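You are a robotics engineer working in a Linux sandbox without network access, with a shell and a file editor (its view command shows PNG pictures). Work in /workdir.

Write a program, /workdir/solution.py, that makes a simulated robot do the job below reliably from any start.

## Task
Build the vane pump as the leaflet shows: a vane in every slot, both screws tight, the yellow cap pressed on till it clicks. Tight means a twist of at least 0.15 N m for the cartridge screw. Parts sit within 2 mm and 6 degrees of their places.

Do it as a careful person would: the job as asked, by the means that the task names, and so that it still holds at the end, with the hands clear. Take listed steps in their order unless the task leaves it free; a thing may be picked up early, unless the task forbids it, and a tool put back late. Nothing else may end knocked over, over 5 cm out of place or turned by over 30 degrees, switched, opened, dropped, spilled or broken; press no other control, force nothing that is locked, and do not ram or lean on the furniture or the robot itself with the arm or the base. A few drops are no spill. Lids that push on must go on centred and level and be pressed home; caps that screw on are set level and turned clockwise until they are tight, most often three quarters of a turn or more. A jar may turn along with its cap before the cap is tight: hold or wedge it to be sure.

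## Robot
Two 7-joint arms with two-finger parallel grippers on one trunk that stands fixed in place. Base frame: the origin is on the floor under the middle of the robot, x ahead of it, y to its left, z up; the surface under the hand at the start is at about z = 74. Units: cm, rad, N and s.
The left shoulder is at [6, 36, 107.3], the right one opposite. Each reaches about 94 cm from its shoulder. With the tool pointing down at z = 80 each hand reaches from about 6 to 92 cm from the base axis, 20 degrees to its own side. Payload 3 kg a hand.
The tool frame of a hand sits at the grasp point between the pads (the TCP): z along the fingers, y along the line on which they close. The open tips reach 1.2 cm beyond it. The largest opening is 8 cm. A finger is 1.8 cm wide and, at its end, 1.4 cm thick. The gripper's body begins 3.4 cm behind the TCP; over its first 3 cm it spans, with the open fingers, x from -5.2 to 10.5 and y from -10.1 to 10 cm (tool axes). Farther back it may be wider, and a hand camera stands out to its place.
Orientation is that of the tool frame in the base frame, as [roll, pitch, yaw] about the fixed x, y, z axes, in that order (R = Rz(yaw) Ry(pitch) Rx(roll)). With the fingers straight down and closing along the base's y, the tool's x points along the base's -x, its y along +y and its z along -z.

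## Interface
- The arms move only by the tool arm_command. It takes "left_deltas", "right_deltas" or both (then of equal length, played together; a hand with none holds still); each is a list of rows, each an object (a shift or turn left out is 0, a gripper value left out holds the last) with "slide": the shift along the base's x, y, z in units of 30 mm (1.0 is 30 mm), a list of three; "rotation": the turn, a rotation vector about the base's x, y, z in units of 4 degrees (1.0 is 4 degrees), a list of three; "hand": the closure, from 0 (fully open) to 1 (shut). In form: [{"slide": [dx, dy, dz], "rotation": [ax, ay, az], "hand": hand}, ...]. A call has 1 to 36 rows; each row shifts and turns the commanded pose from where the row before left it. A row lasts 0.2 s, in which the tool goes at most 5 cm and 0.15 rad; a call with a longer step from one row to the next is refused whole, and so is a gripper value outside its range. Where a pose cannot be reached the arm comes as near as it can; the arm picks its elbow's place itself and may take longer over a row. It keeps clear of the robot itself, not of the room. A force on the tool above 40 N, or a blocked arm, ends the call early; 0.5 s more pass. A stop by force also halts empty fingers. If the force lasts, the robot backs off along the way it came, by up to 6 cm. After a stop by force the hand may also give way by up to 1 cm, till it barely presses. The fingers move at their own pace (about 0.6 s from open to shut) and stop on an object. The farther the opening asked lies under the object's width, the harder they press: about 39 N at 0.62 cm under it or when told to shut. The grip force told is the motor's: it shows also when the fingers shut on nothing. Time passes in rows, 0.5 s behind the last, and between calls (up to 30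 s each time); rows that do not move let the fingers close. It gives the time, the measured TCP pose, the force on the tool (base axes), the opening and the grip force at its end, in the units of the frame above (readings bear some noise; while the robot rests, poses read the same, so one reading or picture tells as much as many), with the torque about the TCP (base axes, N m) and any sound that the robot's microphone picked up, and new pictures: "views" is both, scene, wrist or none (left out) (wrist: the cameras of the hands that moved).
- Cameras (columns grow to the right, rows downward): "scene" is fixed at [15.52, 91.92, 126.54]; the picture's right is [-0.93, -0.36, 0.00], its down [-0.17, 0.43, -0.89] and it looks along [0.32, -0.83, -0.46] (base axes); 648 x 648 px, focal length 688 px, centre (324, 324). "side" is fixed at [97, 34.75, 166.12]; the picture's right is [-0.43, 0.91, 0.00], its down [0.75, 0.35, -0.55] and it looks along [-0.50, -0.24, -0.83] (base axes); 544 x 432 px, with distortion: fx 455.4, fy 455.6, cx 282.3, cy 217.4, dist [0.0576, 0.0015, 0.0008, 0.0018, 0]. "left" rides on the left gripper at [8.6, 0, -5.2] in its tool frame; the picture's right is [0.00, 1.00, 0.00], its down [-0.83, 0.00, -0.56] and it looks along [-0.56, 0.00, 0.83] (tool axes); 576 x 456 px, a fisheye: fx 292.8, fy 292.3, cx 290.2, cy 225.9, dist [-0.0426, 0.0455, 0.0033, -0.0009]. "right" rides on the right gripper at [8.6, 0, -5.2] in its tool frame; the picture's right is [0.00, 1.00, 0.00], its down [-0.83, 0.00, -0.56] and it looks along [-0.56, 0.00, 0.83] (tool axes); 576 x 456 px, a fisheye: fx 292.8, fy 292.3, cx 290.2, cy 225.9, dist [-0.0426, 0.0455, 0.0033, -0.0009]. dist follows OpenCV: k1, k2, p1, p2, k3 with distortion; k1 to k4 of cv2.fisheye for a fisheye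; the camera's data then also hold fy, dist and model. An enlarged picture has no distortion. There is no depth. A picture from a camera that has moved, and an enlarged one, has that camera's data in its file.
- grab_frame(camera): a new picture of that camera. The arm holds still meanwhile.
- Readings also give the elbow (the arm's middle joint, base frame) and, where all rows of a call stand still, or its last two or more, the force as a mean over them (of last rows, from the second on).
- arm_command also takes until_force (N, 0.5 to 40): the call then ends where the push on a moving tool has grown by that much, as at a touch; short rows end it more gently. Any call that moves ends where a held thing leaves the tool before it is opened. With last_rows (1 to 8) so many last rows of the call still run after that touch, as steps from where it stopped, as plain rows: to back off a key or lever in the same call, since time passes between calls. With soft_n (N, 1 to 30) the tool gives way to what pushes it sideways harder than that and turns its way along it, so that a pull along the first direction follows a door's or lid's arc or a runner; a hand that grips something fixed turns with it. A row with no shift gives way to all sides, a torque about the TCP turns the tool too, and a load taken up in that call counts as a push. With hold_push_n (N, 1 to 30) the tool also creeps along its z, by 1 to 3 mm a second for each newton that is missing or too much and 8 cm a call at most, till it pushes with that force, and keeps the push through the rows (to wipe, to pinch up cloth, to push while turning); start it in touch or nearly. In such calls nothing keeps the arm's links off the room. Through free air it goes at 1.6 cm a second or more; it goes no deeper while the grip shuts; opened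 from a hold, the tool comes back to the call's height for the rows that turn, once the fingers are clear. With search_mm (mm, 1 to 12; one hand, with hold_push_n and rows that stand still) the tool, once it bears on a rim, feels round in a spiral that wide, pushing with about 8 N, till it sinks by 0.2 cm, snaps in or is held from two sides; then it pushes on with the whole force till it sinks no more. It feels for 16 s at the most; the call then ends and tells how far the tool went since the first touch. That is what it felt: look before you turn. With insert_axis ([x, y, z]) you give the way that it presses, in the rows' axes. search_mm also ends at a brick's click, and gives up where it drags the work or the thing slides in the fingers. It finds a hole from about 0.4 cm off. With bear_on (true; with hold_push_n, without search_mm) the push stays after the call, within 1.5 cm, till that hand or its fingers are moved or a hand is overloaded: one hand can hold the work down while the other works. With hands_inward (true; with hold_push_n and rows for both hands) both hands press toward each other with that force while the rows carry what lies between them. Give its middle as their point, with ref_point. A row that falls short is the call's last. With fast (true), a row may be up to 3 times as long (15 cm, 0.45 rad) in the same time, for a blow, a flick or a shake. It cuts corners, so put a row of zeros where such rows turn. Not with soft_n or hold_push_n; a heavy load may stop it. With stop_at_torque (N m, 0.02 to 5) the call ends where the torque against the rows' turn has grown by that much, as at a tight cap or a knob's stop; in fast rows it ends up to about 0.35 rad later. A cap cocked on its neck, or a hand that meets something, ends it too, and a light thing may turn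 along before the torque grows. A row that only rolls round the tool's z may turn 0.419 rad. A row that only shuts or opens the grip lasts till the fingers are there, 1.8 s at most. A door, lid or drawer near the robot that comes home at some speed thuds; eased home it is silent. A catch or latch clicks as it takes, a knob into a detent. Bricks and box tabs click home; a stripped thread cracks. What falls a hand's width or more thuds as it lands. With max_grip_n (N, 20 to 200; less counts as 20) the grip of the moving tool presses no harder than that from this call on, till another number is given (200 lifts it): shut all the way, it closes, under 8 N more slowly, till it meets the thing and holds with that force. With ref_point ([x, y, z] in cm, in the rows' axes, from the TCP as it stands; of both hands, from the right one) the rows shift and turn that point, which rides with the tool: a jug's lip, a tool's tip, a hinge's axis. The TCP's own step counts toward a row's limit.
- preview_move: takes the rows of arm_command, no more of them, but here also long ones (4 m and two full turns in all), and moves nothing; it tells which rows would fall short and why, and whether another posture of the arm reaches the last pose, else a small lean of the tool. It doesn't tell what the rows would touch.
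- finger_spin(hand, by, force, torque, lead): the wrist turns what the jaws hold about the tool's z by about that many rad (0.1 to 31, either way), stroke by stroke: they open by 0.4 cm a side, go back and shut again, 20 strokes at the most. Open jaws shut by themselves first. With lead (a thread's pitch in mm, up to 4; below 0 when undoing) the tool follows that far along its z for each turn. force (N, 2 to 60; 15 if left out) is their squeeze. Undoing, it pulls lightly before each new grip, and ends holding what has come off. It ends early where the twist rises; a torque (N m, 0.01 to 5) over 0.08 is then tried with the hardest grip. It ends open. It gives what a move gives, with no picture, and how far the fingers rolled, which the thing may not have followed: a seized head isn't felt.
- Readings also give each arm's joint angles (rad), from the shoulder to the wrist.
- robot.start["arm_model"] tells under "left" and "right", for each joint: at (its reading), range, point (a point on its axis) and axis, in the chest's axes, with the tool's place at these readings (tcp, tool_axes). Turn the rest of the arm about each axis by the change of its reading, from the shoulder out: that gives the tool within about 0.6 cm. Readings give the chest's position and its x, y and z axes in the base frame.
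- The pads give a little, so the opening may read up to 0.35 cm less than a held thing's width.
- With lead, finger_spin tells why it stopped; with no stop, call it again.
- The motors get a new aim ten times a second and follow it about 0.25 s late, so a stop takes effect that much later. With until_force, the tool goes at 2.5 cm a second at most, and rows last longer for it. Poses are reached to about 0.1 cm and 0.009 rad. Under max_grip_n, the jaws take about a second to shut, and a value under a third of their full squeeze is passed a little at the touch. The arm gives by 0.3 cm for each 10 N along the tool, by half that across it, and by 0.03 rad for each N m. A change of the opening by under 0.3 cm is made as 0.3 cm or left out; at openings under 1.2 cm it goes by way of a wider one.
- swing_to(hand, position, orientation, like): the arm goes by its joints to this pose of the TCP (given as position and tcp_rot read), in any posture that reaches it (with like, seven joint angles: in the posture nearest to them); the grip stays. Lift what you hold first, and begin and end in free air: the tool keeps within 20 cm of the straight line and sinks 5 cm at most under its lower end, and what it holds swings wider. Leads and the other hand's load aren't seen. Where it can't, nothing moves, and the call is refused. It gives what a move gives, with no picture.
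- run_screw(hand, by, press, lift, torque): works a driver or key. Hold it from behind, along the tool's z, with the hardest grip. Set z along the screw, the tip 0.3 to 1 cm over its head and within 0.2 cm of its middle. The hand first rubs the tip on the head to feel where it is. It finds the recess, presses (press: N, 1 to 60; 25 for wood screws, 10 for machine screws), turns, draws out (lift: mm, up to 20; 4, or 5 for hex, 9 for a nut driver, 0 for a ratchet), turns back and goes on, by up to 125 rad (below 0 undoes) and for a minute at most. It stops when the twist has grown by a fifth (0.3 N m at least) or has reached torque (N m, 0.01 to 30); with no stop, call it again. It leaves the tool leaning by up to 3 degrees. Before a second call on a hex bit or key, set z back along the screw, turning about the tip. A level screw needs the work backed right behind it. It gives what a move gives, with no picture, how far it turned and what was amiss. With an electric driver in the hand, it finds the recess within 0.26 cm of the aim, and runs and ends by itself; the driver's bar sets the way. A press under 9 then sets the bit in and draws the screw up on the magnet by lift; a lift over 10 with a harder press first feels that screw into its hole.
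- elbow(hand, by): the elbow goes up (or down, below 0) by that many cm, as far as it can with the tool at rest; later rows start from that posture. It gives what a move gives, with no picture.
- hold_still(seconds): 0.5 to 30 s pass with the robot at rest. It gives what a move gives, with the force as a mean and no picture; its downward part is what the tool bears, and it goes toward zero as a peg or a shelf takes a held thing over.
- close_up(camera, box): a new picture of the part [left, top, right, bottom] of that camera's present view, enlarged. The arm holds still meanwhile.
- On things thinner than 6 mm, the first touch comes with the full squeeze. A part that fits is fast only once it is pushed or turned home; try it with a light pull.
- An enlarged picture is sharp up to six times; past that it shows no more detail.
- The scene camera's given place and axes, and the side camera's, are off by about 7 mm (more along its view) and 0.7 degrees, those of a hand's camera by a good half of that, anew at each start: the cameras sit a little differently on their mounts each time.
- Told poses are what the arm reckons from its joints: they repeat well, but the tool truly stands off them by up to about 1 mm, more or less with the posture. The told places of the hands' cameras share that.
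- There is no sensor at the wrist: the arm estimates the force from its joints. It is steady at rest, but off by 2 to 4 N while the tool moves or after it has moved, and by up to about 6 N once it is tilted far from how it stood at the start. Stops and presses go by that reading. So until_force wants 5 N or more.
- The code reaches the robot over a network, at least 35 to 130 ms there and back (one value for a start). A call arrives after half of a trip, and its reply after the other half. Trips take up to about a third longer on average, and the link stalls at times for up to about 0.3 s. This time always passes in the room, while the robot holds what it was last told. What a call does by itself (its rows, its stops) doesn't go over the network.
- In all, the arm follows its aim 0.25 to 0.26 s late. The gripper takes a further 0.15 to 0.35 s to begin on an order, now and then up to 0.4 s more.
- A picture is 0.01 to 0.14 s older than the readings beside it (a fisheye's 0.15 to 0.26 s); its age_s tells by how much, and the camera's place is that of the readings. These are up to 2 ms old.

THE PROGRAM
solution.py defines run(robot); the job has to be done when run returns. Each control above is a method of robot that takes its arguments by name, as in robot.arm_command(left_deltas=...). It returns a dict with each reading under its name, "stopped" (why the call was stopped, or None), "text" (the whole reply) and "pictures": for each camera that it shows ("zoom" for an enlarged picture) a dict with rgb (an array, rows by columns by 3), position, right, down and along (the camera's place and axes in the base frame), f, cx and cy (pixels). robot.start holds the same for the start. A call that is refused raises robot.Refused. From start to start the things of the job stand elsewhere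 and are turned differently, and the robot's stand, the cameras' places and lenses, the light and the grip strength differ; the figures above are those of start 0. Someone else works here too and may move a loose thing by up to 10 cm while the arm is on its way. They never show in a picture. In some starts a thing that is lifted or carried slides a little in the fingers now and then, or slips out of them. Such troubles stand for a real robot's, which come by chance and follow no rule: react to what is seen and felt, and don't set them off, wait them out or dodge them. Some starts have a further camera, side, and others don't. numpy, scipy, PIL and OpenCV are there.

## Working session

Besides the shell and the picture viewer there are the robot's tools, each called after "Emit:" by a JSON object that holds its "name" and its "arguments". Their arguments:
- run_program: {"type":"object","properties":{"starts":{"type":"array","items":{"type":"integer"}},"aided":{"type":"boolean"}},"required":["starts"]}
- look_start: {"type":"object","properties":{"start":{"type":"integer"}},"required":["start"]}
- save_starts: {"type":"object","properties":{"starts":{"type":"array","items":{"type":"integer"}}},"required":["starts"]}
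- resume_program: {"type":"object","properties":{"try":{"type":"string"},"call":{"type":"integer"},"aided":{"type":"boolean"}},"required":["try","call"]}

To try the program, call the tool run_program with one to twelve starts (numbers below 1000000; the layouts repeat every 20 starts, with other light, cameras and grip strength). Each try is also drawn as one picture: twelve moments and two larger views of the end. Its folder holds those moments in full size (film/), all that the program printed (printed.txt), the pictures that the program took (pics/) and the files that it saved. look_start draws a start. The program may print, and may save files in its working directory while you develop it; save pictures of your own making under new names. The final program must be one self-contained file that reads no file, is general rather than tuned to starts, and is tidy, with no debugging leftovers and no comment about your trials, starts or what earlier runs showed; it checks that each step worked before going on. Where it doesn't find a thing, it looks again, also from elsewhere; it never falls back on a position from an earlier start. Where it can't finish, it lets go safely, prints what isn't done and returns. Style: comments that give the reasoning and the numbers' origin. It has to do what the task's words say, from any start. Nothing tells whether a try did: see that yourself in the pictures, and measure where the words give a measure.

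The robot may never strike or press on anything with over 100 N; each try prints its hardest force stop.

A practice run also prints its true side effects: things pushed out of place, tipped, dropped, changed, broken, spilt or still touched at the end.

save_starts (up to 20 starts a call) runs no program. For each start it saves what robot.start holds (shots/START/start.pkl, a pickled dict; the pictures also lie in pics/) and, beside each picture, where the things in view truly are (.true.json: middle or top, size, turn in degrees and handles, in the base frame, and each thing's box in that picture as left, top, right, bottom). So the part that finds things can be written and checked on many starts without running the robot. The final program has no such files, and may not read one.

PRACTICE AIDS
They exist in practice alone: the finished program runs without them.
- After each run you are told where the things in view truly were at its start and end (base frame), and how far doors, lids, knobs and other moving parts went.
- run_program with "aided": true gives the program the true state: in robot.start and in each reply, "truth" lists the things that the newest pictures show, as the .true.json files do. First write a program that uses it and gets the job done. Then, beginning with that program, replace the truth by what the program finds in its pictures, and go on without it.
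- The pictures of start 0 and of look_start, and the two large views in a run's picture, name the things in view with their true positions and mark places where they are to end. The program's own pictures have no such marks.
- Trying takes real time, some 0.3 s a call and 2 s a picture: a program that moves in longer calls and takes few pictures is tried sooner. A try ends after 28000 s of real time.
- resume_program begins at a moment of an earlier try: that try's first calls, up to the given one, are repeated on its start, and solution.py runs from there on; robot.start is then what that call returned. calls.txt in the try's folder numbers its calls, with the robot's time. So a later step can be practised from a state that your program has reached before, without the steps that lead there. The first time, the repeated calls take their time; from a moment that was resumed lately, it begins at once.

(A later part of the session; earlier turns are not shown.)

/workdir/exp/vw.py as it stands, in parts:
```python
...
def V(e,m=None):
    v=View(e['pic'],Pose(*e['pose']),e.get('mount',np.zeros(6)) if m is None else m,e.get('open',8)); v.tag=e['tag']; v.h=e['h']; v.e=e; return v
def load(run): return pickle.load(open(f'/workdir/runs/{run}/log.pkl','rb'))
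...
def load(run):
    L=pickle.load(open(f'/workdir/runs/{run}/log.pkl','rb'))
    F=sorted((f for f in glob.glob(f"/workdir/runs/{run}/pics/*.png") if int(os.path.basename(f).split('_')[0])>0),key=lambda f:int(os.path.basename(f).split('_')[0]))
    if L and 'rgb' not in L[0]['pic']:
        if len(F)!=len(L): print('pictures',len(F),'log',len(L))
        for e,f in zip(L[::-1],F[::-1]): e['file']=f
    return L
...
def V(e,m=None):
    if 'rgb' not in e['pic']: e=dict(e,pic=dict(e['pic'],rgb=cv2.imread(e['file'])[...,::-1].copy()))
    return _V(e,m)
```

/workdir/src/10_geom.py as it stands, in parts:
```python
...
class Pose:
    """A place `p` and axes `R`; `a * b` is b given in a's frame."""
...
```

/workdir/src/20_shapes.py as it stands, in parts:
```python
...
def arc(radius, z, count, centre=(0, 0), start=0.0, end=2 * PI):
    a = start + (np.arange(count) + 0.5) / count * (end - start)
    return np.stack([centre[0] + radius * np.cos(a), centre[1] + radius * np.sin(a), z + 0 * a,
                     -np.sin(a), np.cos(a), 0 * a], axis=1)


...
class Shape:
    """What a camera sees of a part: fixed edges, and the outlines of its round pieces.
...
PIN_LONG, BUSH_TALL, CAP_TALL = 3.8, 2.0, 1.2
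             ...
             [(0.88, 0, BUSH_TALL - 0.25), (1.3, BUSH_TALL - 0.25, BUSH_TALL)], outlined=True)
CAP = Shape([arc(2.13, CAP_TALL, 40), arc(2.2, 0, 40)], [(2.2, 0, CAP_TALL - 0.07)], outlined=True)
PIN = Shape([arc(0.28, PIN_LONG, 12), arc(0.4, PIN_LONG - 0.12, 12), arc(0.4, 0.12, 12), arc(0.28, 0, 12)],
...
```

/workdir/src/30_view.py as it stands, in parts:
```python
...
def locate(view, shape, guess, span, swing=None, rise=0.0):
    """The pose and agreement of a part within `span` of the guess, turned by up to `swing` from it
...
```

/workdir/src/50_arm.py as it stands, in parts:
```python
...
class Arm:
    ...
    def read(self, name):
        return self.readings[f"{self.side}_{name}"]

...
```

```bash
cd /workdir && cat src/8*.py; cat exp/dev.py; cat mk.py
```

```text
# ---------------------------------------------------------------- the job

# pump:   how the pump looks when the part is put in
# entry:  how high over its seat the part first meets something that fits it closely
# free:   the highest it may be let go, to drop the rest of the way in its guide
Step = namedtuple("Step", "pump entry free")
STEPS = {
    "pin": Step(BODY, 1.1, 0.0),
    "ring": Step(BODY, 2.7, 0.0),
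    "rotor": Step(PUMP_WITH_RING, 2.2, 1.6),
    "vane": Step(PUMP_WITH_ROTOR, THICK, 1.5),
    "plate": Step(PUMP_WITH_RING, 0.5, 0.0),
    "bush": Step(PUMP_WITH_PLATE, 1.75, 1.0),
    "screw": Step(PUMP_WITH_PLATE, 3.0, 1.2),
    "cap": Step(PUMP_WITH_PLATE, 1.0, 0.0),
}
TOUCH = 8                         # N; the arm's force reading is off by up to 4 N in a move

Plan = namedtuple("Plan", "arm grip held goal")


class Job(Bench):

    # -------- choosing

    def lowest(self, posts, tool, opening, limit):
        """The least lift, up to `limit`, at which the hand is clear of everything; else None."""
        return next((lift for lift in np.arange(0, limit + 0.01, 0.1)
                     if room_for(posts, tool.raised(lift), opening) > 0), None)

    def plan(self, part, goals, free=0.0, start=None):
        """The easiest way for one arm to take the part (as if it were at `start`) to one of the
        goals, or to within `free` above it. None if there is no way."""
        posts, options = self.posts(without=part), []
        part = part if start is None else Part(part.name, start)

        def effort(arm, tool):
            if not (arm.reaches(tool) and arm.reaches(tool.raised(9)) and tool.lean > PI - 0.9):
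                return np.inf
            return 0.3 * abs(arm.yaw(tool) - arm.azimuth(tool.p)) + 0.15 * max(arm.stretch(tool) - 58, 0)

        def tightness(tool, opening):
            room = room_for(posts, tool, opening)
            return np.inf if room < 0 else 4 * max(0.6 - room, 0)

        for grip in part.grips():
            held = grip.tool.inverse() * part.pose
            for arm in self.arms:
                cost = grip.cost + effort(arm, grip.tool)
                if cost < np.inf:
                    cost += tightness(grip.tool, grip.width + part.kind.room)
                if cost < np.inf:
                    options += [(cost + effort(arm, goal * held.inverse()), Plan(arm, grip, held, goal))
                                for goal in goals]
        best = (np.inf, None)
        for cost, plan in sorted(options, key=lambda option: option[0]):
            if cost >= best[0]:
                break
            cost += tightness((plan.goal * plan.held.inverse()).raised(free), let_go_at(plan.grip.width))
            if cost < best[0]:
                best = (cost, plan)
        return best[1]

    def plan_relay(self, part, goals, free):
        """A way to lay the part on a bare spot from which it can be brought to a goal; or None."""
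        room = cv2.distanceTransform(self.bare.astype(np.uint8), cv2.DIST_L2, 3) * CELL
        places, posts = MAP[::12, ::12][room[::12, ::12] > part.size() + 1.5], self.posts(without=part)
        gaps = (np.hypot(places[:, :1] - posts[:, 0], places[:, 1:2] - posts[:, 1]) - posts[:, 2]).min(axis=1)
        merit = np.minimum(gaps, 9) - 0.15 * np.linalg.norm(places - self.pump.p, axis=1) - 0.3 * np.maximum(40 - places[:, 0], 0)
        for place in places[np.argsort(-merit)[:60]]:
            for yaw in np.radians([0, 45, -45, 90, -90, 135, -135, 180]):
                pose = standing(place, yaw) * (LYING[part.name] if part.lying else Pose())
                there = self.plan(part, goals, free, pose)
                plan = there and self.plan(part, [pose])
                if plan:
                    return plan
        return None

    # -------- taking

    def inspect(self, part):
        """A close look at a part that only the survey has shown: where exactly, and turned how?"""
        arm = self.nearer_arm(part.pose.p)
        view = self.look_down(arm, part.middle(), part.size() + 2)
        part.pose, merit = locate_part(view, part, 2.0)
        if merit < GOOD:
            raise Trouble(f"the {part.name} isn't where it was seen")
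        part.exact = True

    def take(self, part, plan):
        """Grip the part and lift it. Returns its pose in the tool's frame."""
        arm, kind = plan.arm, part.kind
        self.travel(arm, plan.grip.tool.raised(6.5), opening=plan.grip.width + kind.room)
        part.pose, merit = locate_part(arm.look(part.middle(), part.size() + 1), part, 0.8, 0.1)
        if merit < GOOD:
            raise Trouble(f"the {part.name} isn't where it was seen")
        tool = part.pose * plan.held.inverse()
        arm.move(tool.raised(3.5))
        if not arm.move(tool, step=0.5, until_force=TOUCH):
            arm.move(arm.aim.raised(7))
            raise Trouble(f"the fingers met something at the {part.name}")
        arm.settle(tool, 0.06)
        held = arm.pose().inverse() * part.pose
        width = arm.set_jaws(0)
        if abs(width - plan.grip.width) > 0.25:
            arm.set_jaws(plan.grip.width + kind.room)
            arm.move(arm.aim.raised(7))
            raise Trouble(f"the jaws read {width} cm on the {part.name}")
        self.parts.remove(part)
        held.p[1] = plan.held.p[1]                # shutting has pushed it to the middle
        self.check_hold(arm, part, held)
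        if not arm.move(arm.aim.raised(4), step=1.0):
            raise Trouble(f"the {part.name} didn't come up")
        return held

    def check_hold(self, arm, part, held):
        """How the part sits in the fingers now, for it may have slid."""
        if arm.read("opening") < 0.1:
            raise Trouble(f"the {part.name} slipped out")
        part.pose = arm.pose() * held
        note_held(arm.look(part.middle(), part.size() + 1.2), part.kind.shape, part.pose)
        return held

    # -------- putting in

    def find_pump(self, arm, shape):
        top = self.pump.out(np.median(shape.edges[0][:, 2]) * UP)
        pose, merit = locate(arm.look(top, 4.2 if shape is PUMP_WITH_ROTOR else 5.6), shape, self.pump, 1.0, 0.1, 0.15)
        if merit < GOOD:
            raise Trouble("the pump isn't where it was")
        self.pump = standing(pose.out(top - self.pump.p) - (top - self.pump.p), pose.yaw)
        self.pump.p[2] = TABLE

    def insert(self, part, plan, held, seat):
        """Lower the part into its seat (given in the pump's frame) and let it go."""
        arm, step = plan.arm, STEPS[part.name]
        opening = let_go_at(plan.grip.width)
        for attempt in range(4):
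            tool = self.pump * seat * held.inverse()
            # Held back from the pump, a wide part doesn't hide it.
            back = -tool.R[:, 0] * [1, 1, 0] * (5 if part.size() > 2 else 1)
            over = Pose(tool.p + back, tool_axes(arm.yaw(tool))).raised(TABLE + 10.5 - (self.pump * seat).p[2])
            self.travel(arm, over if arm.reaches(over) else Pose(over.p - back, over.R), held.out(part.outline()))
            self.find_pump(arm, step.pump)
            held = self.check_hold(arm, part, held)
            tool = self.pump * seat * held.inverse()
            lift = self.lowest(self.posts(), tool, opening, step.free + 0.4) or 0.0
            self.travel(arm, Pose(at_height(tool.p, over.p[2]), tool.R), held.out(part.outline()))
            if arm.move(tool.raised(step.entry + 0.4), step=0.5, until_force=TOUCH):
                arm.settle(tool.raised(step.entry + 0.4))
                arm.move(tool.raised(lift - 0.15 * (lift == 0)), step=0.25, until_force=TOUCH)
                if arm.pose().p[2] > tool.p[2] + lift + 0.25:
                    arm.play([{}] * 3, hold_push_n=10, search_mm=3, insert_axis=[0, 0, -1])
                    arm.aim = arm.pose()
                if arm.pose().p[2] < tool.p[2] + lift + 0.25:
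                    arm.set_jaws(opening)
                    arm.move(arm.aim.raised(6), step=1.5)
                    return
            arm.move(arm.aim.raised(4), step=1.0)
        raise Trouble(f"the {part.name} doesn't go in")

    def put_down(self, part, plan, held):
        arm, tool = plan.arm, plan.goal * held.inverse()
        self.travel(arm, tool.raised(4), held.out(part.outline()))
        arm.move(tool.raised(-0.1), step=0.4, until_force=TOUCH)
        arm.set_jaws(let_go_at(plan.grip.width))
        part.pose, part.home = plan.goal, None
        self.parts.append(part)
        arm.move(arm.aim.raised(6), step=1.5)

    def fetch(self, part, goals, free=0.0):
        """Take the part so that it can go to one of the goals, by way of another place if need be."""
        if not part.exact:
            self.inspect(part)
        plan = self.plan(part, goals, free)
        if plan is None:
            plan = self.plan_relay(part, goals, free)
            if plan is None:
                raise Trouble(f"no hand gets at the {part.name}")
            self.put_down(part, plan, self.take(part, plan))
            self.inspect(part)
            plan = self.plan(part, goals, free)
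        return plan, self.take(part, plan)

    def fit(self, name, seat):
        part = min((p for p in self.parts if p.name == name), key=lambda p: apart(p.pose.p, self.pump.p))
        turns = ROUND_ABOUT if part.kind.shape.period in (0, 2 * PI) else (0, PI)
        plan, held = self.fetch(part, [self.pump * seat * standing((0, 0, 0), yaw) for yaw in turns], STEPS[name].free)
        self.insert(part, plan, held, self.pump.inverse() * plan.goal)
        self.fitted.append((name, seat))
        if name in self.wanted:
            self.wanted[name] -= 1
        plan.arm.look(self.pump.out(6 * UP), 6)
        if name == "cap":
            self.press(plan.arm, self.pump.out(seat.out(CAP_TALL * UP)), 30)

    def press(self, arm, point, force):
        tool = Pose(point + TIP * UP, tool_axes(arm.yaw(arm.aim)))
        arm.move(tool.raised(2.5), opening=0)
        arm.set_jaws(0)
        arm.move(tool.raised(-1.5), step=0.25, until_force=force)
        arm.move(tool.raised(6), step=1.5)
        arm.look(point, 5)

    def tighten(self):
        key = next(p for p in self.parts if p.name == "key")
        self.inspect(key)
        home = key.pose
        heads = [polar(BOLT_CIRCLE, a, FACE + SHANK + HEAD - 0.2) for a in SCREW_ANGLES]
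        far = self.pump.out(heads[0] * [0, 0, 1])
        plan, held = self.fetch(key, [standing(far, self.arms[0].azimuth(far) + yaw) for yaw in ROUND_ABOUT])
        arm = plan.arm
        arm.move(arm.aim.raised(2), step=1.0)
        for last in (False, True):
            for head in heads:
                for call in range(6):
                    point = self.pump.out(head)
                    tip = standing(point, arm.azimuth(point) + 0.3 - np.arctan2(-held.R[1, 0], -held.R[0, 0]))
                    tool = Pose(point + held.p[2] * UP, tool_axes(arm.azimuth(point) + 0.5))
                    self.travel(arm, tool.raised(2.2), held.out(key.outline()))
                    self.find_pump(arm, PUMP_WITH_PLATE)
                    self.check_hold(arm, key, held)
                    tool = Pose(self.pump.out(head) + 0.55 * UP - tool.R @ held.p, tool.R)
                    arm.move(tool, step=1.0)
                    arm.settle(tool, 0.06)
                    reply = arm.call("run_screw", hand=arm.side, by=60, press=10, lift=5, torque=0.4)
                    arm.aim = arm.pose()
                    head[2] = max(head[2] - 0.02 * reply["turned"], 7.4)
                    arm.move(arm.aim.raised(2), step=1.0)
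                    if reply["stopped"]:
                        break
        tool = home * held.inverse()
        self.travel(arm, tool.raised(5), held.out(key.outline()))
        self.check_hold(arm, key, held)
        arm.move(tool.raised(3.5), step=1.0)
        arm.settle(tool.raised(3.5))
        arm.move(tool.raised(-0.1), step=0.3, until_force=TOUCH)
        if arm.pose().p[2] > tool.p[2] + 0.4:
            arm.play([{}] * 3, hold_push_n=10, search_mm=4, insert_axis=[0, 0, -1])
            arm.aim = arm.pose()
        arm.set_jaws(2.6)
        key.pose = home
        self.parts.append(key)
        arm.move(arm.aim.raised(6), step=1.5)

    def find_racked(self):
        """The vanes stand in every place of their two racks; of the pins' four holes two are empty."""
        for rack in self.racks[1:]:
            self.parts += [Part("vane", rack.pose * Pose(p), rack.pose * Pose(p)) for p in VANE_PLACES]
        rack, found = self.racks[0].pose, []
        view = self.look_down(self.nearer_arm(rack.p), rack.out(3 * UP), 9, 20)
        for place in PIN_PLACES:
            found.append(locate(view, PIN_IN_HOLE, rack * Pose(place), 0.9))
        for pose, _ in sorted(found, key=lambda item: -item[1])[:2]:
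            self.parts.append(Part("pin", pose, pose))

    def prepare(self):
        self.survey()
        for arm in self.arms[::-1]:
            self.calibrate(arm)
        self.take_stock()
        self.find_racked()

    def persist(self, step, *arguments):
        for attempt in range(2):
            try:
                return step(*arguments)
            except Trouble:
                for arm in self.arms:
                    arm.call("hold_still", seconds=1)
                    arm.look_round()
                if any(0.15 < arm.read("opening") and arm.read("gripper_force") > 10 for arm in self.arms):
                    raise
                self.survey()
        raise Trouble("gave up")

    def steps(self):
        steps = [(self.prepare,)]
        steps += [(self.fit, "pin", standing(polar(BOLT_CIRCLE, a, FACE - 1.1))) for a in PIN_ANGLES]
        steps += [(self.fit, name, standing(FACE * UP)) for name in ("ring", "rotor")]
        steps += [(self.fit, "vane", standing(polar(2.1, a, FACE), np.radians(a))) for a in range(0, 360, 36)]
        steps += [(self.fit, "plate", standing((FACE + THICK) * UP))]
        steps += [(self.fit, "bush", standing((FACE + 2 * THICK - 1.75) * UP))]
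        steps += [(self.fit, "screw", standing(polar(BOLT_CIRCLE, a, FACE))) for a in SCREW_ANGLES]
        steps += [(self.tighten,), (self.fit, "cap", standing((FACE + THICK + 1.5) * UP))]
        return steps


def note_held(view, shape, pose):
    pass


def let_go_at(width):
    """Jaws open by at least 3 mm, and go to openings under 1.2 cm by way of wider ones."""
    return max(width + 0.55, 1.25)


def locate_part(view, part, span, swing=None):
    if not part.lying:
        return locate(view, part.shape, part.pose, span, swing)
    return locate(view, part.shape, part.pose, span, swing)


# ======== development hooks
import pickle, time, base64, traceback, zlib
np.set_printoptions(precision=2,suppress=True,linewidth=200)
LOG=[]; NC=[0]; T0=time.time()
def out(*a): print(f'[{NC[0]}]',*a,file=open('out.txt','a'))
class Spy:
    def __init__(s,r): s._r=r; s.start=r.start; s.Refused=r.Refused
    def __getattr__(s,n):
        f=getattr(s._r,n)
        def g(**k):
            NC[0]+=1; r=f(**k)
            if 'truth' in r: TRUTH[:]=r['truth']['things'] if isinstance(r['truth'],dict) else r['truth']
            return r
        return g
TRUTH=[]
def fp(p): return f"{p.p} y{np.degrees(p.yaw):.1f} l{np.degrees(p.lean):.1f}"
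def hook(owner,name,after):
    f=owner[name] if isinstance(owner,dict) else getattr(owner,name)
    def g(*a,**k):
        r=f(*a,**k); after(r,*a,**k); return r
    owner.__setitem__(name,g) if isinstance(owner,dict) else setattr(owner,name,g)
def _call(r,a,control,**k):
    if control in('close_up','grab_frame') or control=='hold_still' and k['seconds']==.5: return
    p=a.pose(); rows=k.get(a.side+'_deltas',[])
    opt={x:y for x,y in k.items() if not x.endswith('_deltas')}
    ex=[x for x in r['text'].split('\n') if not x.startswith(('left','right','chest','time_s','stopped','stops so far'))]
    out(f"   {a.side[0]} {control[:4]} n{len(rows)} {opt or ''} t={r['time_s']} p={p.p} e={p.p-a.aim.p} r={np.round(1000*turn_between(a.aim.R,p.R)).astype(int)} F={a.read('ft_force')} Tz={a.read('ft_torque')[2]} o={a.read('opening')} g={a.read('gripper_force')}"+(f" STOP {r['stopped'][:150]}" if r['stopped'] else '')+(f" >>{ex}" if ex else ''))
def _view(v,a,pic):
    v.n=NC[0]; LOG.append(dict(n=NC[0],tag='',h=a.side,pose=(v.tool.p,v.tool.R),pic={k:x for k,x in pic.items() if k!='rgb'},open=v.opening,mount=a.mount.copy(),fits=[]))
    v.log=LOG[-1]
def sname(sh): return next((k for k,x in globals().items() if x is sh),'?')
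def _loc(r,v,sh,g,*a,**k):
    v.log['fits'].append((sname(sh),(g.p,g.R),(r[0].p,r[0].R),r[1])); out(f" locate#{v.n} {sname(sh)} {fp(r[0])} d={r[0].p-g.p} q={r[1]:.2f}")
def _held(r,v,sh,g):
    v.log['fits'].append((sname(sh),(g.p,g.R),(g.p,g.R),0)); out(f" held#{v.n} {sname(sh)} "+tr(v,sh,g))
def tr(v,sh,g):
    if not TRUTH: return ''
    h={PIN:1.9,VANE:1.1,RING:1.1,ROTOR:1.1,PLATE:1.1,BUSH:1,CAP:.6,SCREW:2.4,KEY:5}.get(sh,0); c=g.out(h*UP); t=min(TRUTH,key=lambda t:np.linalg.norm(t['centre']-c)); v.log['true']=t
    d=(np.array(t['centre'])-c)@v.tool.R; bad=np.linalg.norm(d)>.17 or abs(t['tilt']-np.degrees(g.lean))>2.5
    return f"TRUE {t['name']} d={d} yaw {t['yaw']} vs {np.degrees(g.yaw):.0f} tilt {t['tilt']} vs {np.degrees(g.lean):.0f} o={v.opening}"+(' SLID' if bad else '')
hook(Arm,'call',_call); hook(Arm,'view',_view); hook(globals(),'locate',_loc); hook(globals(),'note_held',_held)
hook(globals(),'fit_mount',lambda r,vs,*a: out(' mount',np.round(vs[0].mount[:3],2),np.round(1000*vs[0].mount[3:]),fp(r[0]),round(r[1],3)))
hook(globals(),'sort_out',lambda r,*a: out(' stock',' '.join(f"{s.kind}({s.pose.p[0]:.1f},{s.pose.p[1]:.1f}){s.score:.2f}" for s in r)))
hook(globals(),'find_leaflet',lambda r,*a: out(' leaflet',r and fp(r)))
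hook(Job,'plan',lambda r,j,part,*a,**k: len(a)<3 and out(' plan',part.name,r and f"{r.arm.side} pick yaw {r.arm.yaw(r.grip.tool):.2f} tilt {PI-r.grip.tool.lean:.2f} put yaw {r.arm.yaw(r.goal*r.held.inverse()):.2f} tilt {PI-(r.goal*r.held.inverse()).lean:.2f}"))
_ti=Trouble.__init__
def _t(s,*a): _ti(s,*a); out('TROUBLE',*a)
Trouble.__init__=_t
def pk(x):
    if isinstance(x,Pose): return ('Pose',x.p,x.R)
    if isinstance(x,Part): return ('Part',{k:pk(v) for k,v in x.__dict__.items() if k!='kind'})
    if isinstance(x,Spot): return ('Spot',[pk(v) for v in x])
    if isinstance(x,(list,tuple)): return ('L' if isinstance(x,list) else 'T',[pk(v) for v in x])
    return ('V',x)
def up(x):
    if x[0]=='Pose': return Pose(x[1],x[2])
    if x[0]=='Part':
        p=Part.__new__(Part); p.__dict__.update({k:up(v) for k,v in x[1].items()}); p.kind=KINDS[p.name]; return p
    if x[0]=='Spot': return Spot(*[up(v) for v in x[1]])
    if x[0] in'LT': return (list if x[0]=='L' else tuple)(up(v) for v in x[1])
    return x[1]
STATES={}
def snap(job,i):
    d={k:pk(v) for k,v in job.__dict__.items() if k not in('readings','arms','views')}
    STATES[i]=pickle.dumps(dict(call=NC[0],i=i,job=d,readings={k:v for k,v in job.readings.items() if k not in('pictures','truth')},arms=[(a.mount.copy(),a.aim.p,a.aim.R,a.lens and {**a.lens,'rgb':a.lens['rgb'].shape}) for a in job.arms]))
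def restore(robot,blob):
    S=pickle.loads(zlib.decompress(base64.b64decode(blob))); robot.start={**S['readings'],**{k:v for k,v in robot.start.items() if k.startswith(('left_','right_'))}}
    job=Job(robot); job.__dict__.update({k:up(v) for k,v in S['job'].items()}); NC[0]=S['call']
    for a,(m,p,R,l) in zip(job.arms,S['arms']): a.mount[:]=m; a.aim=Pose(p,R); a.lens=l and {**l,'rgb':np.zeros(l['rgb'],np.uint8)}
    return job,S['i']
def run(robot):
    robot=Spy(robot)
    job,first=restore(robot,RESUME) if RESUME else (Job(robot),0)
    try:
        if EXPERIMENT: return EXPERIMENT(job)
        for i,st in list(enumerate(job.steps()))[first:LAST]:
            snap(job,i); out(f'=== step {i}',st[0].__name__,st[1] if len(st)>1 else '',f"sim {job.readings['time_s']} real {time.time()-T0:.0f}")
            job.persist(*st) if hasattr(job,'persist') else st[0](*st[1:])
        snap(job,i+1)
        out('=== END',f"sim {job.readings['time_s']} real {time.time()-T0:.0f}")
        if LAST is None and hasattr(job,'finish'): job.finish()
    except Exception:
        out('CRASH',traceback.format_exc()[-900:]); print('FAILED',traceback.format_exc()[-200:])
    finally:
        pickle.dump(LOG,open('log.pkl','wb')); pickle.dump({k:zlib.compress(v) for k,v in STATES.items()},open('states.pkl','wb'))
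RESUME=None; EXPERIMENT=None; LAST=None
#!/usr/bin/env python3
"mk.py [-r RUN STEP] [-e exp/file.py] [-l LAST] | --final : builds solution.py"
import sys,glob,pickle,base64,zlib
a=sys.argv[1:]; s=''.join(open(f).read() for f in sorted(glob.glob('/workdir/src/[0-9]*.py')))
if '--final' not in a:
    s+=open('/workdir/exp/dev.py').read()
    if '-r' in a:
        i=a.index('-r'); b=pickle.load(open(f'/workdir/runs/{a[i+1]}/states.pkl','rb'))[int(a[i+2])]
        s+=f'RESUME={base64.b64encode(b)!r}\n'; print('resume try',a[i+1],'call',pickle.loads(zlib.decompress(b))['call'])
    if '-l' in a: s+=f"LAST={a[a.index('-l')+1]}\n"
    if '-e' in a: s+=open(a[a.index('-e')+1]).read()
compile(s,'solution.py','exec'); open('/workdir/solution.py','w').write(s)
```

```bash
cd /workdir; cat exp/vw.py exp/off.py exp/pick.py st.sh lg.sh see.py
```

```text
import sys,pickle,glob,time,os
for f in sorted(glob.glob('/workdir/src/[0-9]*.py')): exec(compile(open(f).read(),f,'exec'))
np.set_printoptions(precision=3,suppress=True,linewidth=170)
MR=np.array([-.407,.08,.285,.0048,.0011,.0037])
def V(e,m=None):
    v=View(e['pic'],Pose(*e['pose']),e.get('mount',np.zeros(6)) if m is None else m,e.get('open',8)); v.tag=e['tag']; v.h=e['h']; v.e=e; return v
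def load(run): return pickle.load(open(f'/workdir/runs/{run}/log.pkl','rb'))
def show(ims,cols,f='/workdir/m1.png',size=None):
    if size: ims=[cv2.resize(i,(size,size*i.shape[0]//i.shape[1]),interpolation=cv2.INTER_AREA) for i in ims]
    h=max(i.shape[0] for i in ims);w=max(i.shape[1] for i in ims)
    M=np.zeros((h*((len(ims)+cols-1)//cols),w*cols,3),np.uint8)
    for k,i in enumerate(ims): M[k//cols*h:k//cols*h+i.shape[0],k%cols*w:k%cols*w+i.shape[1]]=i if i.ndim==3 else i[...,None]
    cv2.imwrite(f,M[...,::-1])
def draw(v,shape=None,pose=None,txt='',gam=.75,im=None,col=(0,255,0)):
    if im is None: im=(255*(v.rgb/255.)**gam).astype(np.uint8)
    if shape is not None:
        for u in v.project(pose.out(shape.seen(v,pose)[:,:3])): cv2.circle(im,(int(u[0]*16),int(u[1]*16)),20,col,-1,cv2.LINE_AA,4)
    cv2.putText(im,txt,(5,24),0,.8,(255,255,0),2)
    return im
def load(run):
    L=pickle.load(open(f'/workdir/runs/{run}/log.pkl','rb'))
    F=sorted((f for f in glob.glob(f"/workdir/runs/{run}/pics/*.png") if int(os.path.basename(f).split('_')[0])>0),key=lambda f:int(os.path.basename(f).split('_')[0]))
    if L and 'rgb' not in L[0]['pic']:
        if len(F)!=len(L): print('pictures',len(F),'log',len(L))
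        for e,f in zip(L[::-1],F[::-1]): e['file']=f
    return L
_V=V
def V(e,m=None):
    if 'rgb' not in e['pic']: e=dict(e,pic=dict(e['pic'],rgb=cv2.imread(e['file'])[...,::-1].copy()))
    return _V(e,m)
import sys,pickle,zlib,base64,os
exec(open('/workdir/exp/vw.py').read())
_src=open('/workdir/exp/dev.py').read()
exec(_src[_src.index('def pk(x)'):_src.index('def run(robot)')]); NC=[0]
class R0: start={}
def state(run,i):
    b=pickle.load(open(f'/workdir/runs/{run}/states.pkl','rb'))[i]
    return restore(R0(),base64.b64encode(b))[0]
def plot(job,extra=(),f='/workdir/m1.png',S=8):
    im=np.full((70*S,130*S,3),255,np.uint8); u=lambda p:(int((65-p[1])*S),int((90-p[0])*S))
    for x,y,r,t in job.posts(): cv2.circle(im,u((x,y)),int(r*S),(120,120,120),1)
    for p in extra: cv2.circle(im,u(p),2,(0,0,255),-1)
    cv2.imwrite(f,im)
#!/usr/bin/env python3
"pick.py COLS SIZE run:n run:n ... [-g|-n]"
exec(open('/workdir/exp/vw.py').read())
import io,contextlib
a=[x for x in sys.argv[1:] if x not in('-g','-n')]; ims=[]
for x in a[2:]:
    r,n=x.split(':'); r=r if 'start' in r else r.replace('_','_start')
    with contextlib.redirect_stdout(io.StringIO()): L=load(r)
    e=[e for e in L if e['n']<=int(n)][-1]; v=V(e); im=draw(v,txt=f"{r.split('start')[1]}:{e['n']} "+' '.join(f'{f[3]:.2f}' for f in e['fits']))
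    for sh,g,p,q in e['fits'] if '-n' not in sys.argv else ():
        if sh in globals():
            if '-g' in sys.argv: draw(v,globals()[sh],Pose(*g),im=im,col=(255,0,0))
            draw(v,globals()[sh],Pose(*p),im=im)
    ims.append(im)
show(ims,int(a[0]),size=int(a[1]))
#!/bin/bash
# st.sh PREFIX [regex] : short log of runs
for r in runs/$1*; do echo "## $r"; grep -v '^\[[0-9]*\]    ' $r/out.txt | grep -E "${2:-TROUBLE|mount|CRASH|Error|END}" | cut -c1-${3:-170}; done
#!/bin/bash
# lg.sh PREFIX from to width : numbered log lines
cat runs/$1*/out.txt | grep '^\[' | sed -E "s/stopped in row ([0-9]+) \((left|right) hand\): the force on the tool changed by as.*/touch \1/; s/stopped in row [0-9]+ \((left|right) hand\): //; s/; the commanded pose is now.*//; s/ >>\['stops so far[^]]*\]//; s/ +/ /g; s/arm_ //; s/.until_force.: /uf/; s/ Tz=[-0-9.]*//; s/ g=[0-9.]*//" | awk -v a=${2:-0} -v b=${3:-99999} '{n=substr($1,2)+0; if(n>=a&&n<=b)print}' | uniq | cut -c1-${4:-200} | head -${5:-45}
#!/usr/bin/env python3
"see.py RUN COLS SIZE n1 n2 a-b ... : logged pictures with their fits -> m1.png (red guess with -g)"
exec(open('/workdir/exp/vw.py').read())
a=[x for x in sys.argv[1:] if x not in('-g','-n')]; L=load(a[0]); N=[]
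for x in a[3:]: N+=range(int(x.split('-')[0]),int(x.split('-')[-1])+1)
ims=[]
for e in L:
    if e['n'] in N:
        v=V(e); im=draw(v,txt=str(e['n'])+' '+' '.join(f'{f[3]:.2f}' for f in e['fits']))
        for sh,g,p,q in e['fits'] if '-n' not in sys.argv else ():
            if sh in globals():
                if '-g' in sys.argv: draw(v,globals()[sh],Pose(*g),im=im,col=(255,0,0))
                draw(v,globals()[sh],Pose(*p),im=im)
        ims.append(im)
show(ims,int(a[1]),size=int(a[2]))
```

```bash
cd /workdir && ./lg.sh 023_start15 0 99999 200 9999 | tail -14; python3 - <<'E'
exec(open('/workdir/exp/vw.py').read())
L=load('023_start15')
print([(e['n'],[ (f[0],round(f[3],2)) for f in e['fits']]) for e in L if any(f[0]=='CAP' for f in e['fits'])])
E
ls dev | head -50; ls runs | wc -l
```

```text
[705] r n1 t=1422.3 p=[ 24.03 -55.95 112.95] e=[ 0.03 0.05 -0.05] r=[-1 8 -8] F=[-2.5, 1.8, 0.0] o=2.56
[706] l n10 t=1425.0 p=[ 48.11 44.05 113.05] e=[0.11 0.05 0.05] r=[-6 2 0] F=[0.9, -1.1, 2.0] o=5.43
[709] l n4 t=1427.5 p=[ 64.07 44.02 113.1 ] e=[0.07 0.02 0.1 ] r=[-6 2 -3] F=[0.6, 0.0, 0.4] o=5.43
[712] l n7 t=1430.5 p=[ 64.17 13.97 113.07] e=[ 0.17 -0.03 0.07] r=[-2 3 -1] F=[0.9, 1.6, 0.4] o=5.43
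[715] l n4 t=1433.0 p=[ 48.18 13.99 113.04] e=[ 0.18 -0.01 0.04] r=[-2 -3 2] F=[1.7, 0.8, 1.4] o=5.43
[718] l n12 t=1437.8 p=[ 24.22 55.97 111.05] e=[ 0.22 -0.03 0.05] r=[-3 -2 1] F=[1.4, 1.3, 0.5] o=5.43
[719] r n6 t=1439.7 p=[ 48.1 -43.9 112.9] e=[ 0.1 0.1 -0.1] r=[-6 9 0] F=[-1.6, 0.1, 1.2] o=2.56
[722] r n4 t=1442.2 p=[ 64.02 -43.91 113.03] e=[0.02 0.09 0.03] r=[-2 8 0] F=[-1.8, 0.9, 0.1] o=2.56
[725] r n7 t=1445.3 p=[ 64.02 -13.92 113.01] e=[0.02 0.08 0.01] r=[-9 3 -5] F=[-0.7, 0.1, 0.4] o=2.56
[728] r n4 t=1447.9 p=[ 47.99 -13.92 113.02] e=[-0.01 0.08 0.02] r=[-5 4 -7] F=[0.9, 0.0, 0.6] o=2.56
[730] stock body(35.3,-12.7)0.71 rack(41.9,11.0)1.00 rack(33.1,11.0)0.99 rack(32.0,-40.2)0.99 key(42.9,-49.0)0.99 cap(58.1,2.7)0.98
[730] leaflet [ 69. -11.5 74. ] y10.0 l0.0
[730] TROUBLE gave up
[730] CRASH Traceback (most recent call last):
[(658, [('CAP', 1.0)]), (661, [('CAP', 0.57)]), (696, [('CAP', 1.0)]), (699, [('CAP', 0.56)])]
a1.py
a2.py
a3.py
a4.py
a5.py
a6.py
a7.py
a8.py
a9.py
base.py
base2.py
base3.py
e1.py
e2.py
e3.py
e4.py
e5.py
fit.py
geo1.pkl
geo2.pkl
48
```

```bash
cd /workdir && python3 exp/pick.py 2 576 023_15:658 023_15:661 -n; cp m1.png m2.png; python3 exp/pick.py 2 576 023_15:658 023_15:661; python3 - <<'E'
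import cv2,numpy as np
cv2.imwrite('/workdir/m1.png',np.vstack([cv2.imread('/workdir/m2.png'),cv2.imread('/workdir/m1.png')]))
E
```

```text
(no output)
```

View /workdir/m1.png

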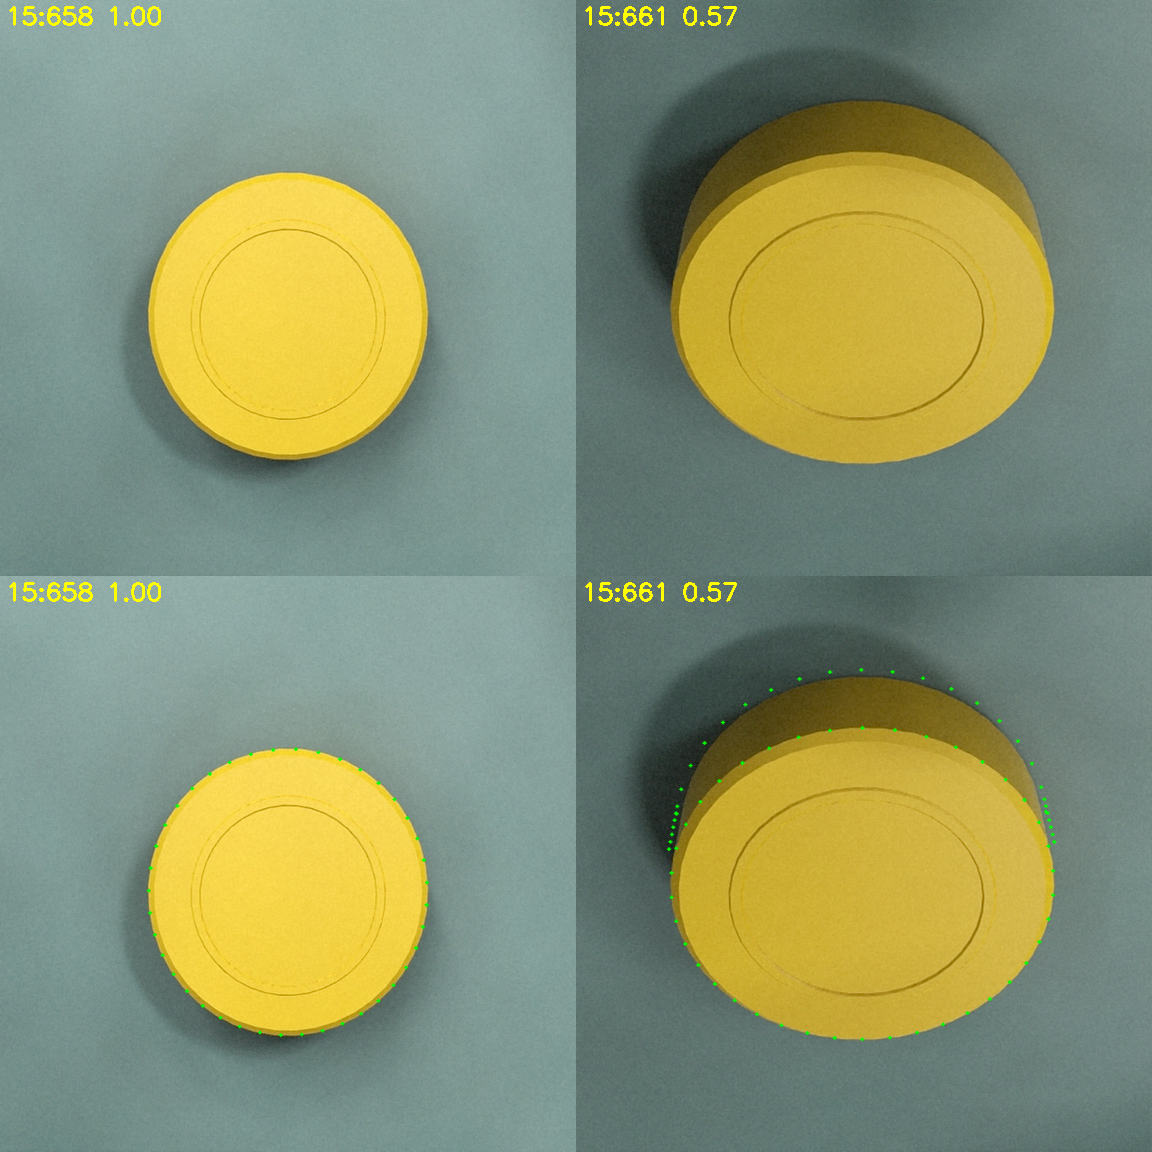

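```bash
cd /workdir && python3 - <<'E'
exec(open('/workdir/exp/vw.py').read())
import json
t=json.load(open(glob.glob('/workdir/shots/15/pics/*scene*.true.json')[0]))
t=t['things'] if isinstance(t,dict) else t
for x in t: print({k:v for k,v in x.items() if k not in('box',)}) if any(w in x['name'] for w in('cap','key','plate','bush')) else 0
L=load('023_start15')
es=[e for e in L if e['n'] in(658,661,696,699)]
for R,c,h in[(2.15,.08,1.2),(2.14,.08,1.2),(2.15,.06,1.2),(2.13,.07,1.2),(2.12,.07,1.2),(2.15,.08,1.15),(2.12,.08,1.15)]:
    sh=Shape([arc(R-c,h,30),arc(R,h-c,30),arc(R,0,40),arc(1.42,h,20)],[(R,0,h-c)],outlined=True)
    print(R,c,h,[ (lambda r:(np.round(r[0].p[:2],2).tolist(),round(r[1],2)))(locate(V(e),sh,Pose(*e['fits'][0][2]),.5)) for e in es[:2]])
E
```

```text
{'name': 'pressure plate', 'centre': [60.8, -55.0, 75.1], 'size': [8.8, 8.8, 2.2], 'yaw': 89.0, 'tilt': 0, 'foot_top_z': [74.0, 76.2]}
2.15 0.08 1.2 [([58.06, 2.66], 0.69), ([58.12, 2.65], 0.84)]
2.14 0.08 1.2 [([58.05, 2.68], 0.75), ([58.11, 2.65], 0.85)]
2.15 0.06 1.2 [([58.06, 2.63], 0.66), ([58.11, 2.65], 0.81)]
2.13 0.07 1.2 [([58.05, 2.67], 0.74), ([58.1, 2.65], 0.82)]
2.12 0.07 1.2 [([58.05, 2.68], 0.74), ([58.09, 2.66], 0.7)]
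2.15 0.08 1.15 [([58.05, 2.68], 0.75), ([58.15, 2.64], 0.77)]
2.12 0.08 1.15 [([58.06, 2.62], 0.68), ([58.12, 2.61], 0.58)]
```

```bash
cd /workdir && python3 - <<'E'
import re
p='/workdir/src/20_shapes.py'; s=open(p).read()
s=s.replace("CAP = Shape([arc(2.13, CAP_TALL, 40), arc(2.2, 0, 40)], [(2.2, 0, CAP_TALL - 0.07)], outlined=True)",
"CAP = Shape([arc(2.14, CAP_TALL - 0.08, 40), arc(2.14, 0, 40)], [(2.14, 0, CAP_TALL - 0.08)], outlined=True)")
open(p,'w').write(s)
E
python3 - <<'E'
exec(open('/workdir/exp/vw.py').read())
L=load('023_start15')
es=[e for e in L if e['n'] in(658,661,696,699)]
print([ (lambda r:(np.round(r[0].p[:2],2).tolist(),round(r[1],2)))(locate(V(e),CAP,Pose(*e['fits'][0][2]),.5)) for e in es])
E
./mk.py -r 023_start15 20
```

```text
[([58.05, 2.68], 1.0), ([58.12, 2.65], 1.0), ([58.06, 2.67], 1.0), ([58.1, 2.66], 1.0)]
resume try 023_start15 call 654
```

Emit:
{"name": "resume_program", "arguments": {"try": "023_start15", "call": 654, "aided": true}}

```text
start 15: the program ran to its end; ended at 1390 s after 32 calls; force stops 0; side effects: none; picture: runs/024_start15/film.png
truly, at the start (base frame, cm): vane pump body middle [33.0, -13.3, 77.9], turned 33.0 degrees; locating pin middle [32.0, -33.4, 76.5], turned -90.0 degrees; locating pin middle [32.0, -37.8, 76.5], turned -90.0 degrees; cam ring middle [50.2, -24.3, 75.1], turned 88.0 degrees; slotted rotor middle [52.4, 20.2, 75.1], turned -98.0 degrees; vane middle [33.0, 2.6, 75.6], turned -90.0 degrees; vane middle [33.0, 6.8, 75.6], turned -90.0 degrees; vane middle [33.0, 11.0, 75.6], turned -90.0 degrees; vane middle [33.0, 15.2, 75.6], turned -90.0 degrees; vane middle [33.0, 19.4, 75.6], turned -90.0 degrees; vane middle [42.0, 2.6, 75.6], turned -90.0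 degrees; vane middle [42.0, 6.8, 75.6], turned -90.0 degrees; vane middle [42.0, 11.0, 75.6], turned -90.0 degrees; vane middle [42.0, 15.2, 75.6], turned -90.0 degrees; vane middle [42.0, 19.4, 75.6], turned -90.0 degrees; pressure plate middle [60.8, -55.0, 75.1], turned 89.0 degrees
truly, at the end (base frame, cm): vane pump body middle [32.9, -13.4, 77.9], turned 34.0 degrees; locating pin middle [33.5, -16.9, 78.4], turned -90.0 degrees; locating pin middle [32.3, -9.8, 78.4], turned -66.0 degrees; cam ring middle [33.0, -13.4, 78.7], turned -146.0 degrees; slotted rotor middle [32.9, -13.3, 78.7], turned -146.0 degrees; vane middle [31.2, -14.5, 78.7], turned -147.0 degrees; vane middle [33.5, -15.3, 78.7], turned -75.0 degrees; vane middle [35.1, -13.4, 78.7], turned 177.0 degrees; vane middle [33.7, -11.3, 78.7], turned -110.0 degrees; vane middle [31.2, -12.1, 78.7], turned 142.0 degrees; vane middle [32.2, -15.3, 78.7], turned -111.0 degrees; vane middle [34.6, -14.7, 78.7], turned -38.0 degrees; vane middle [34.8, -12.0, 78.7], turned -146.0 degrees; vane middle [32.3, -11.4, 78.7], turned -74.0 degrees; vane middle [30.7, -13.3, 78.7], turned -1.0 degrees; pressure plate middle [32.9, -13.4, 80.9], turned -146.0 degrees
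```

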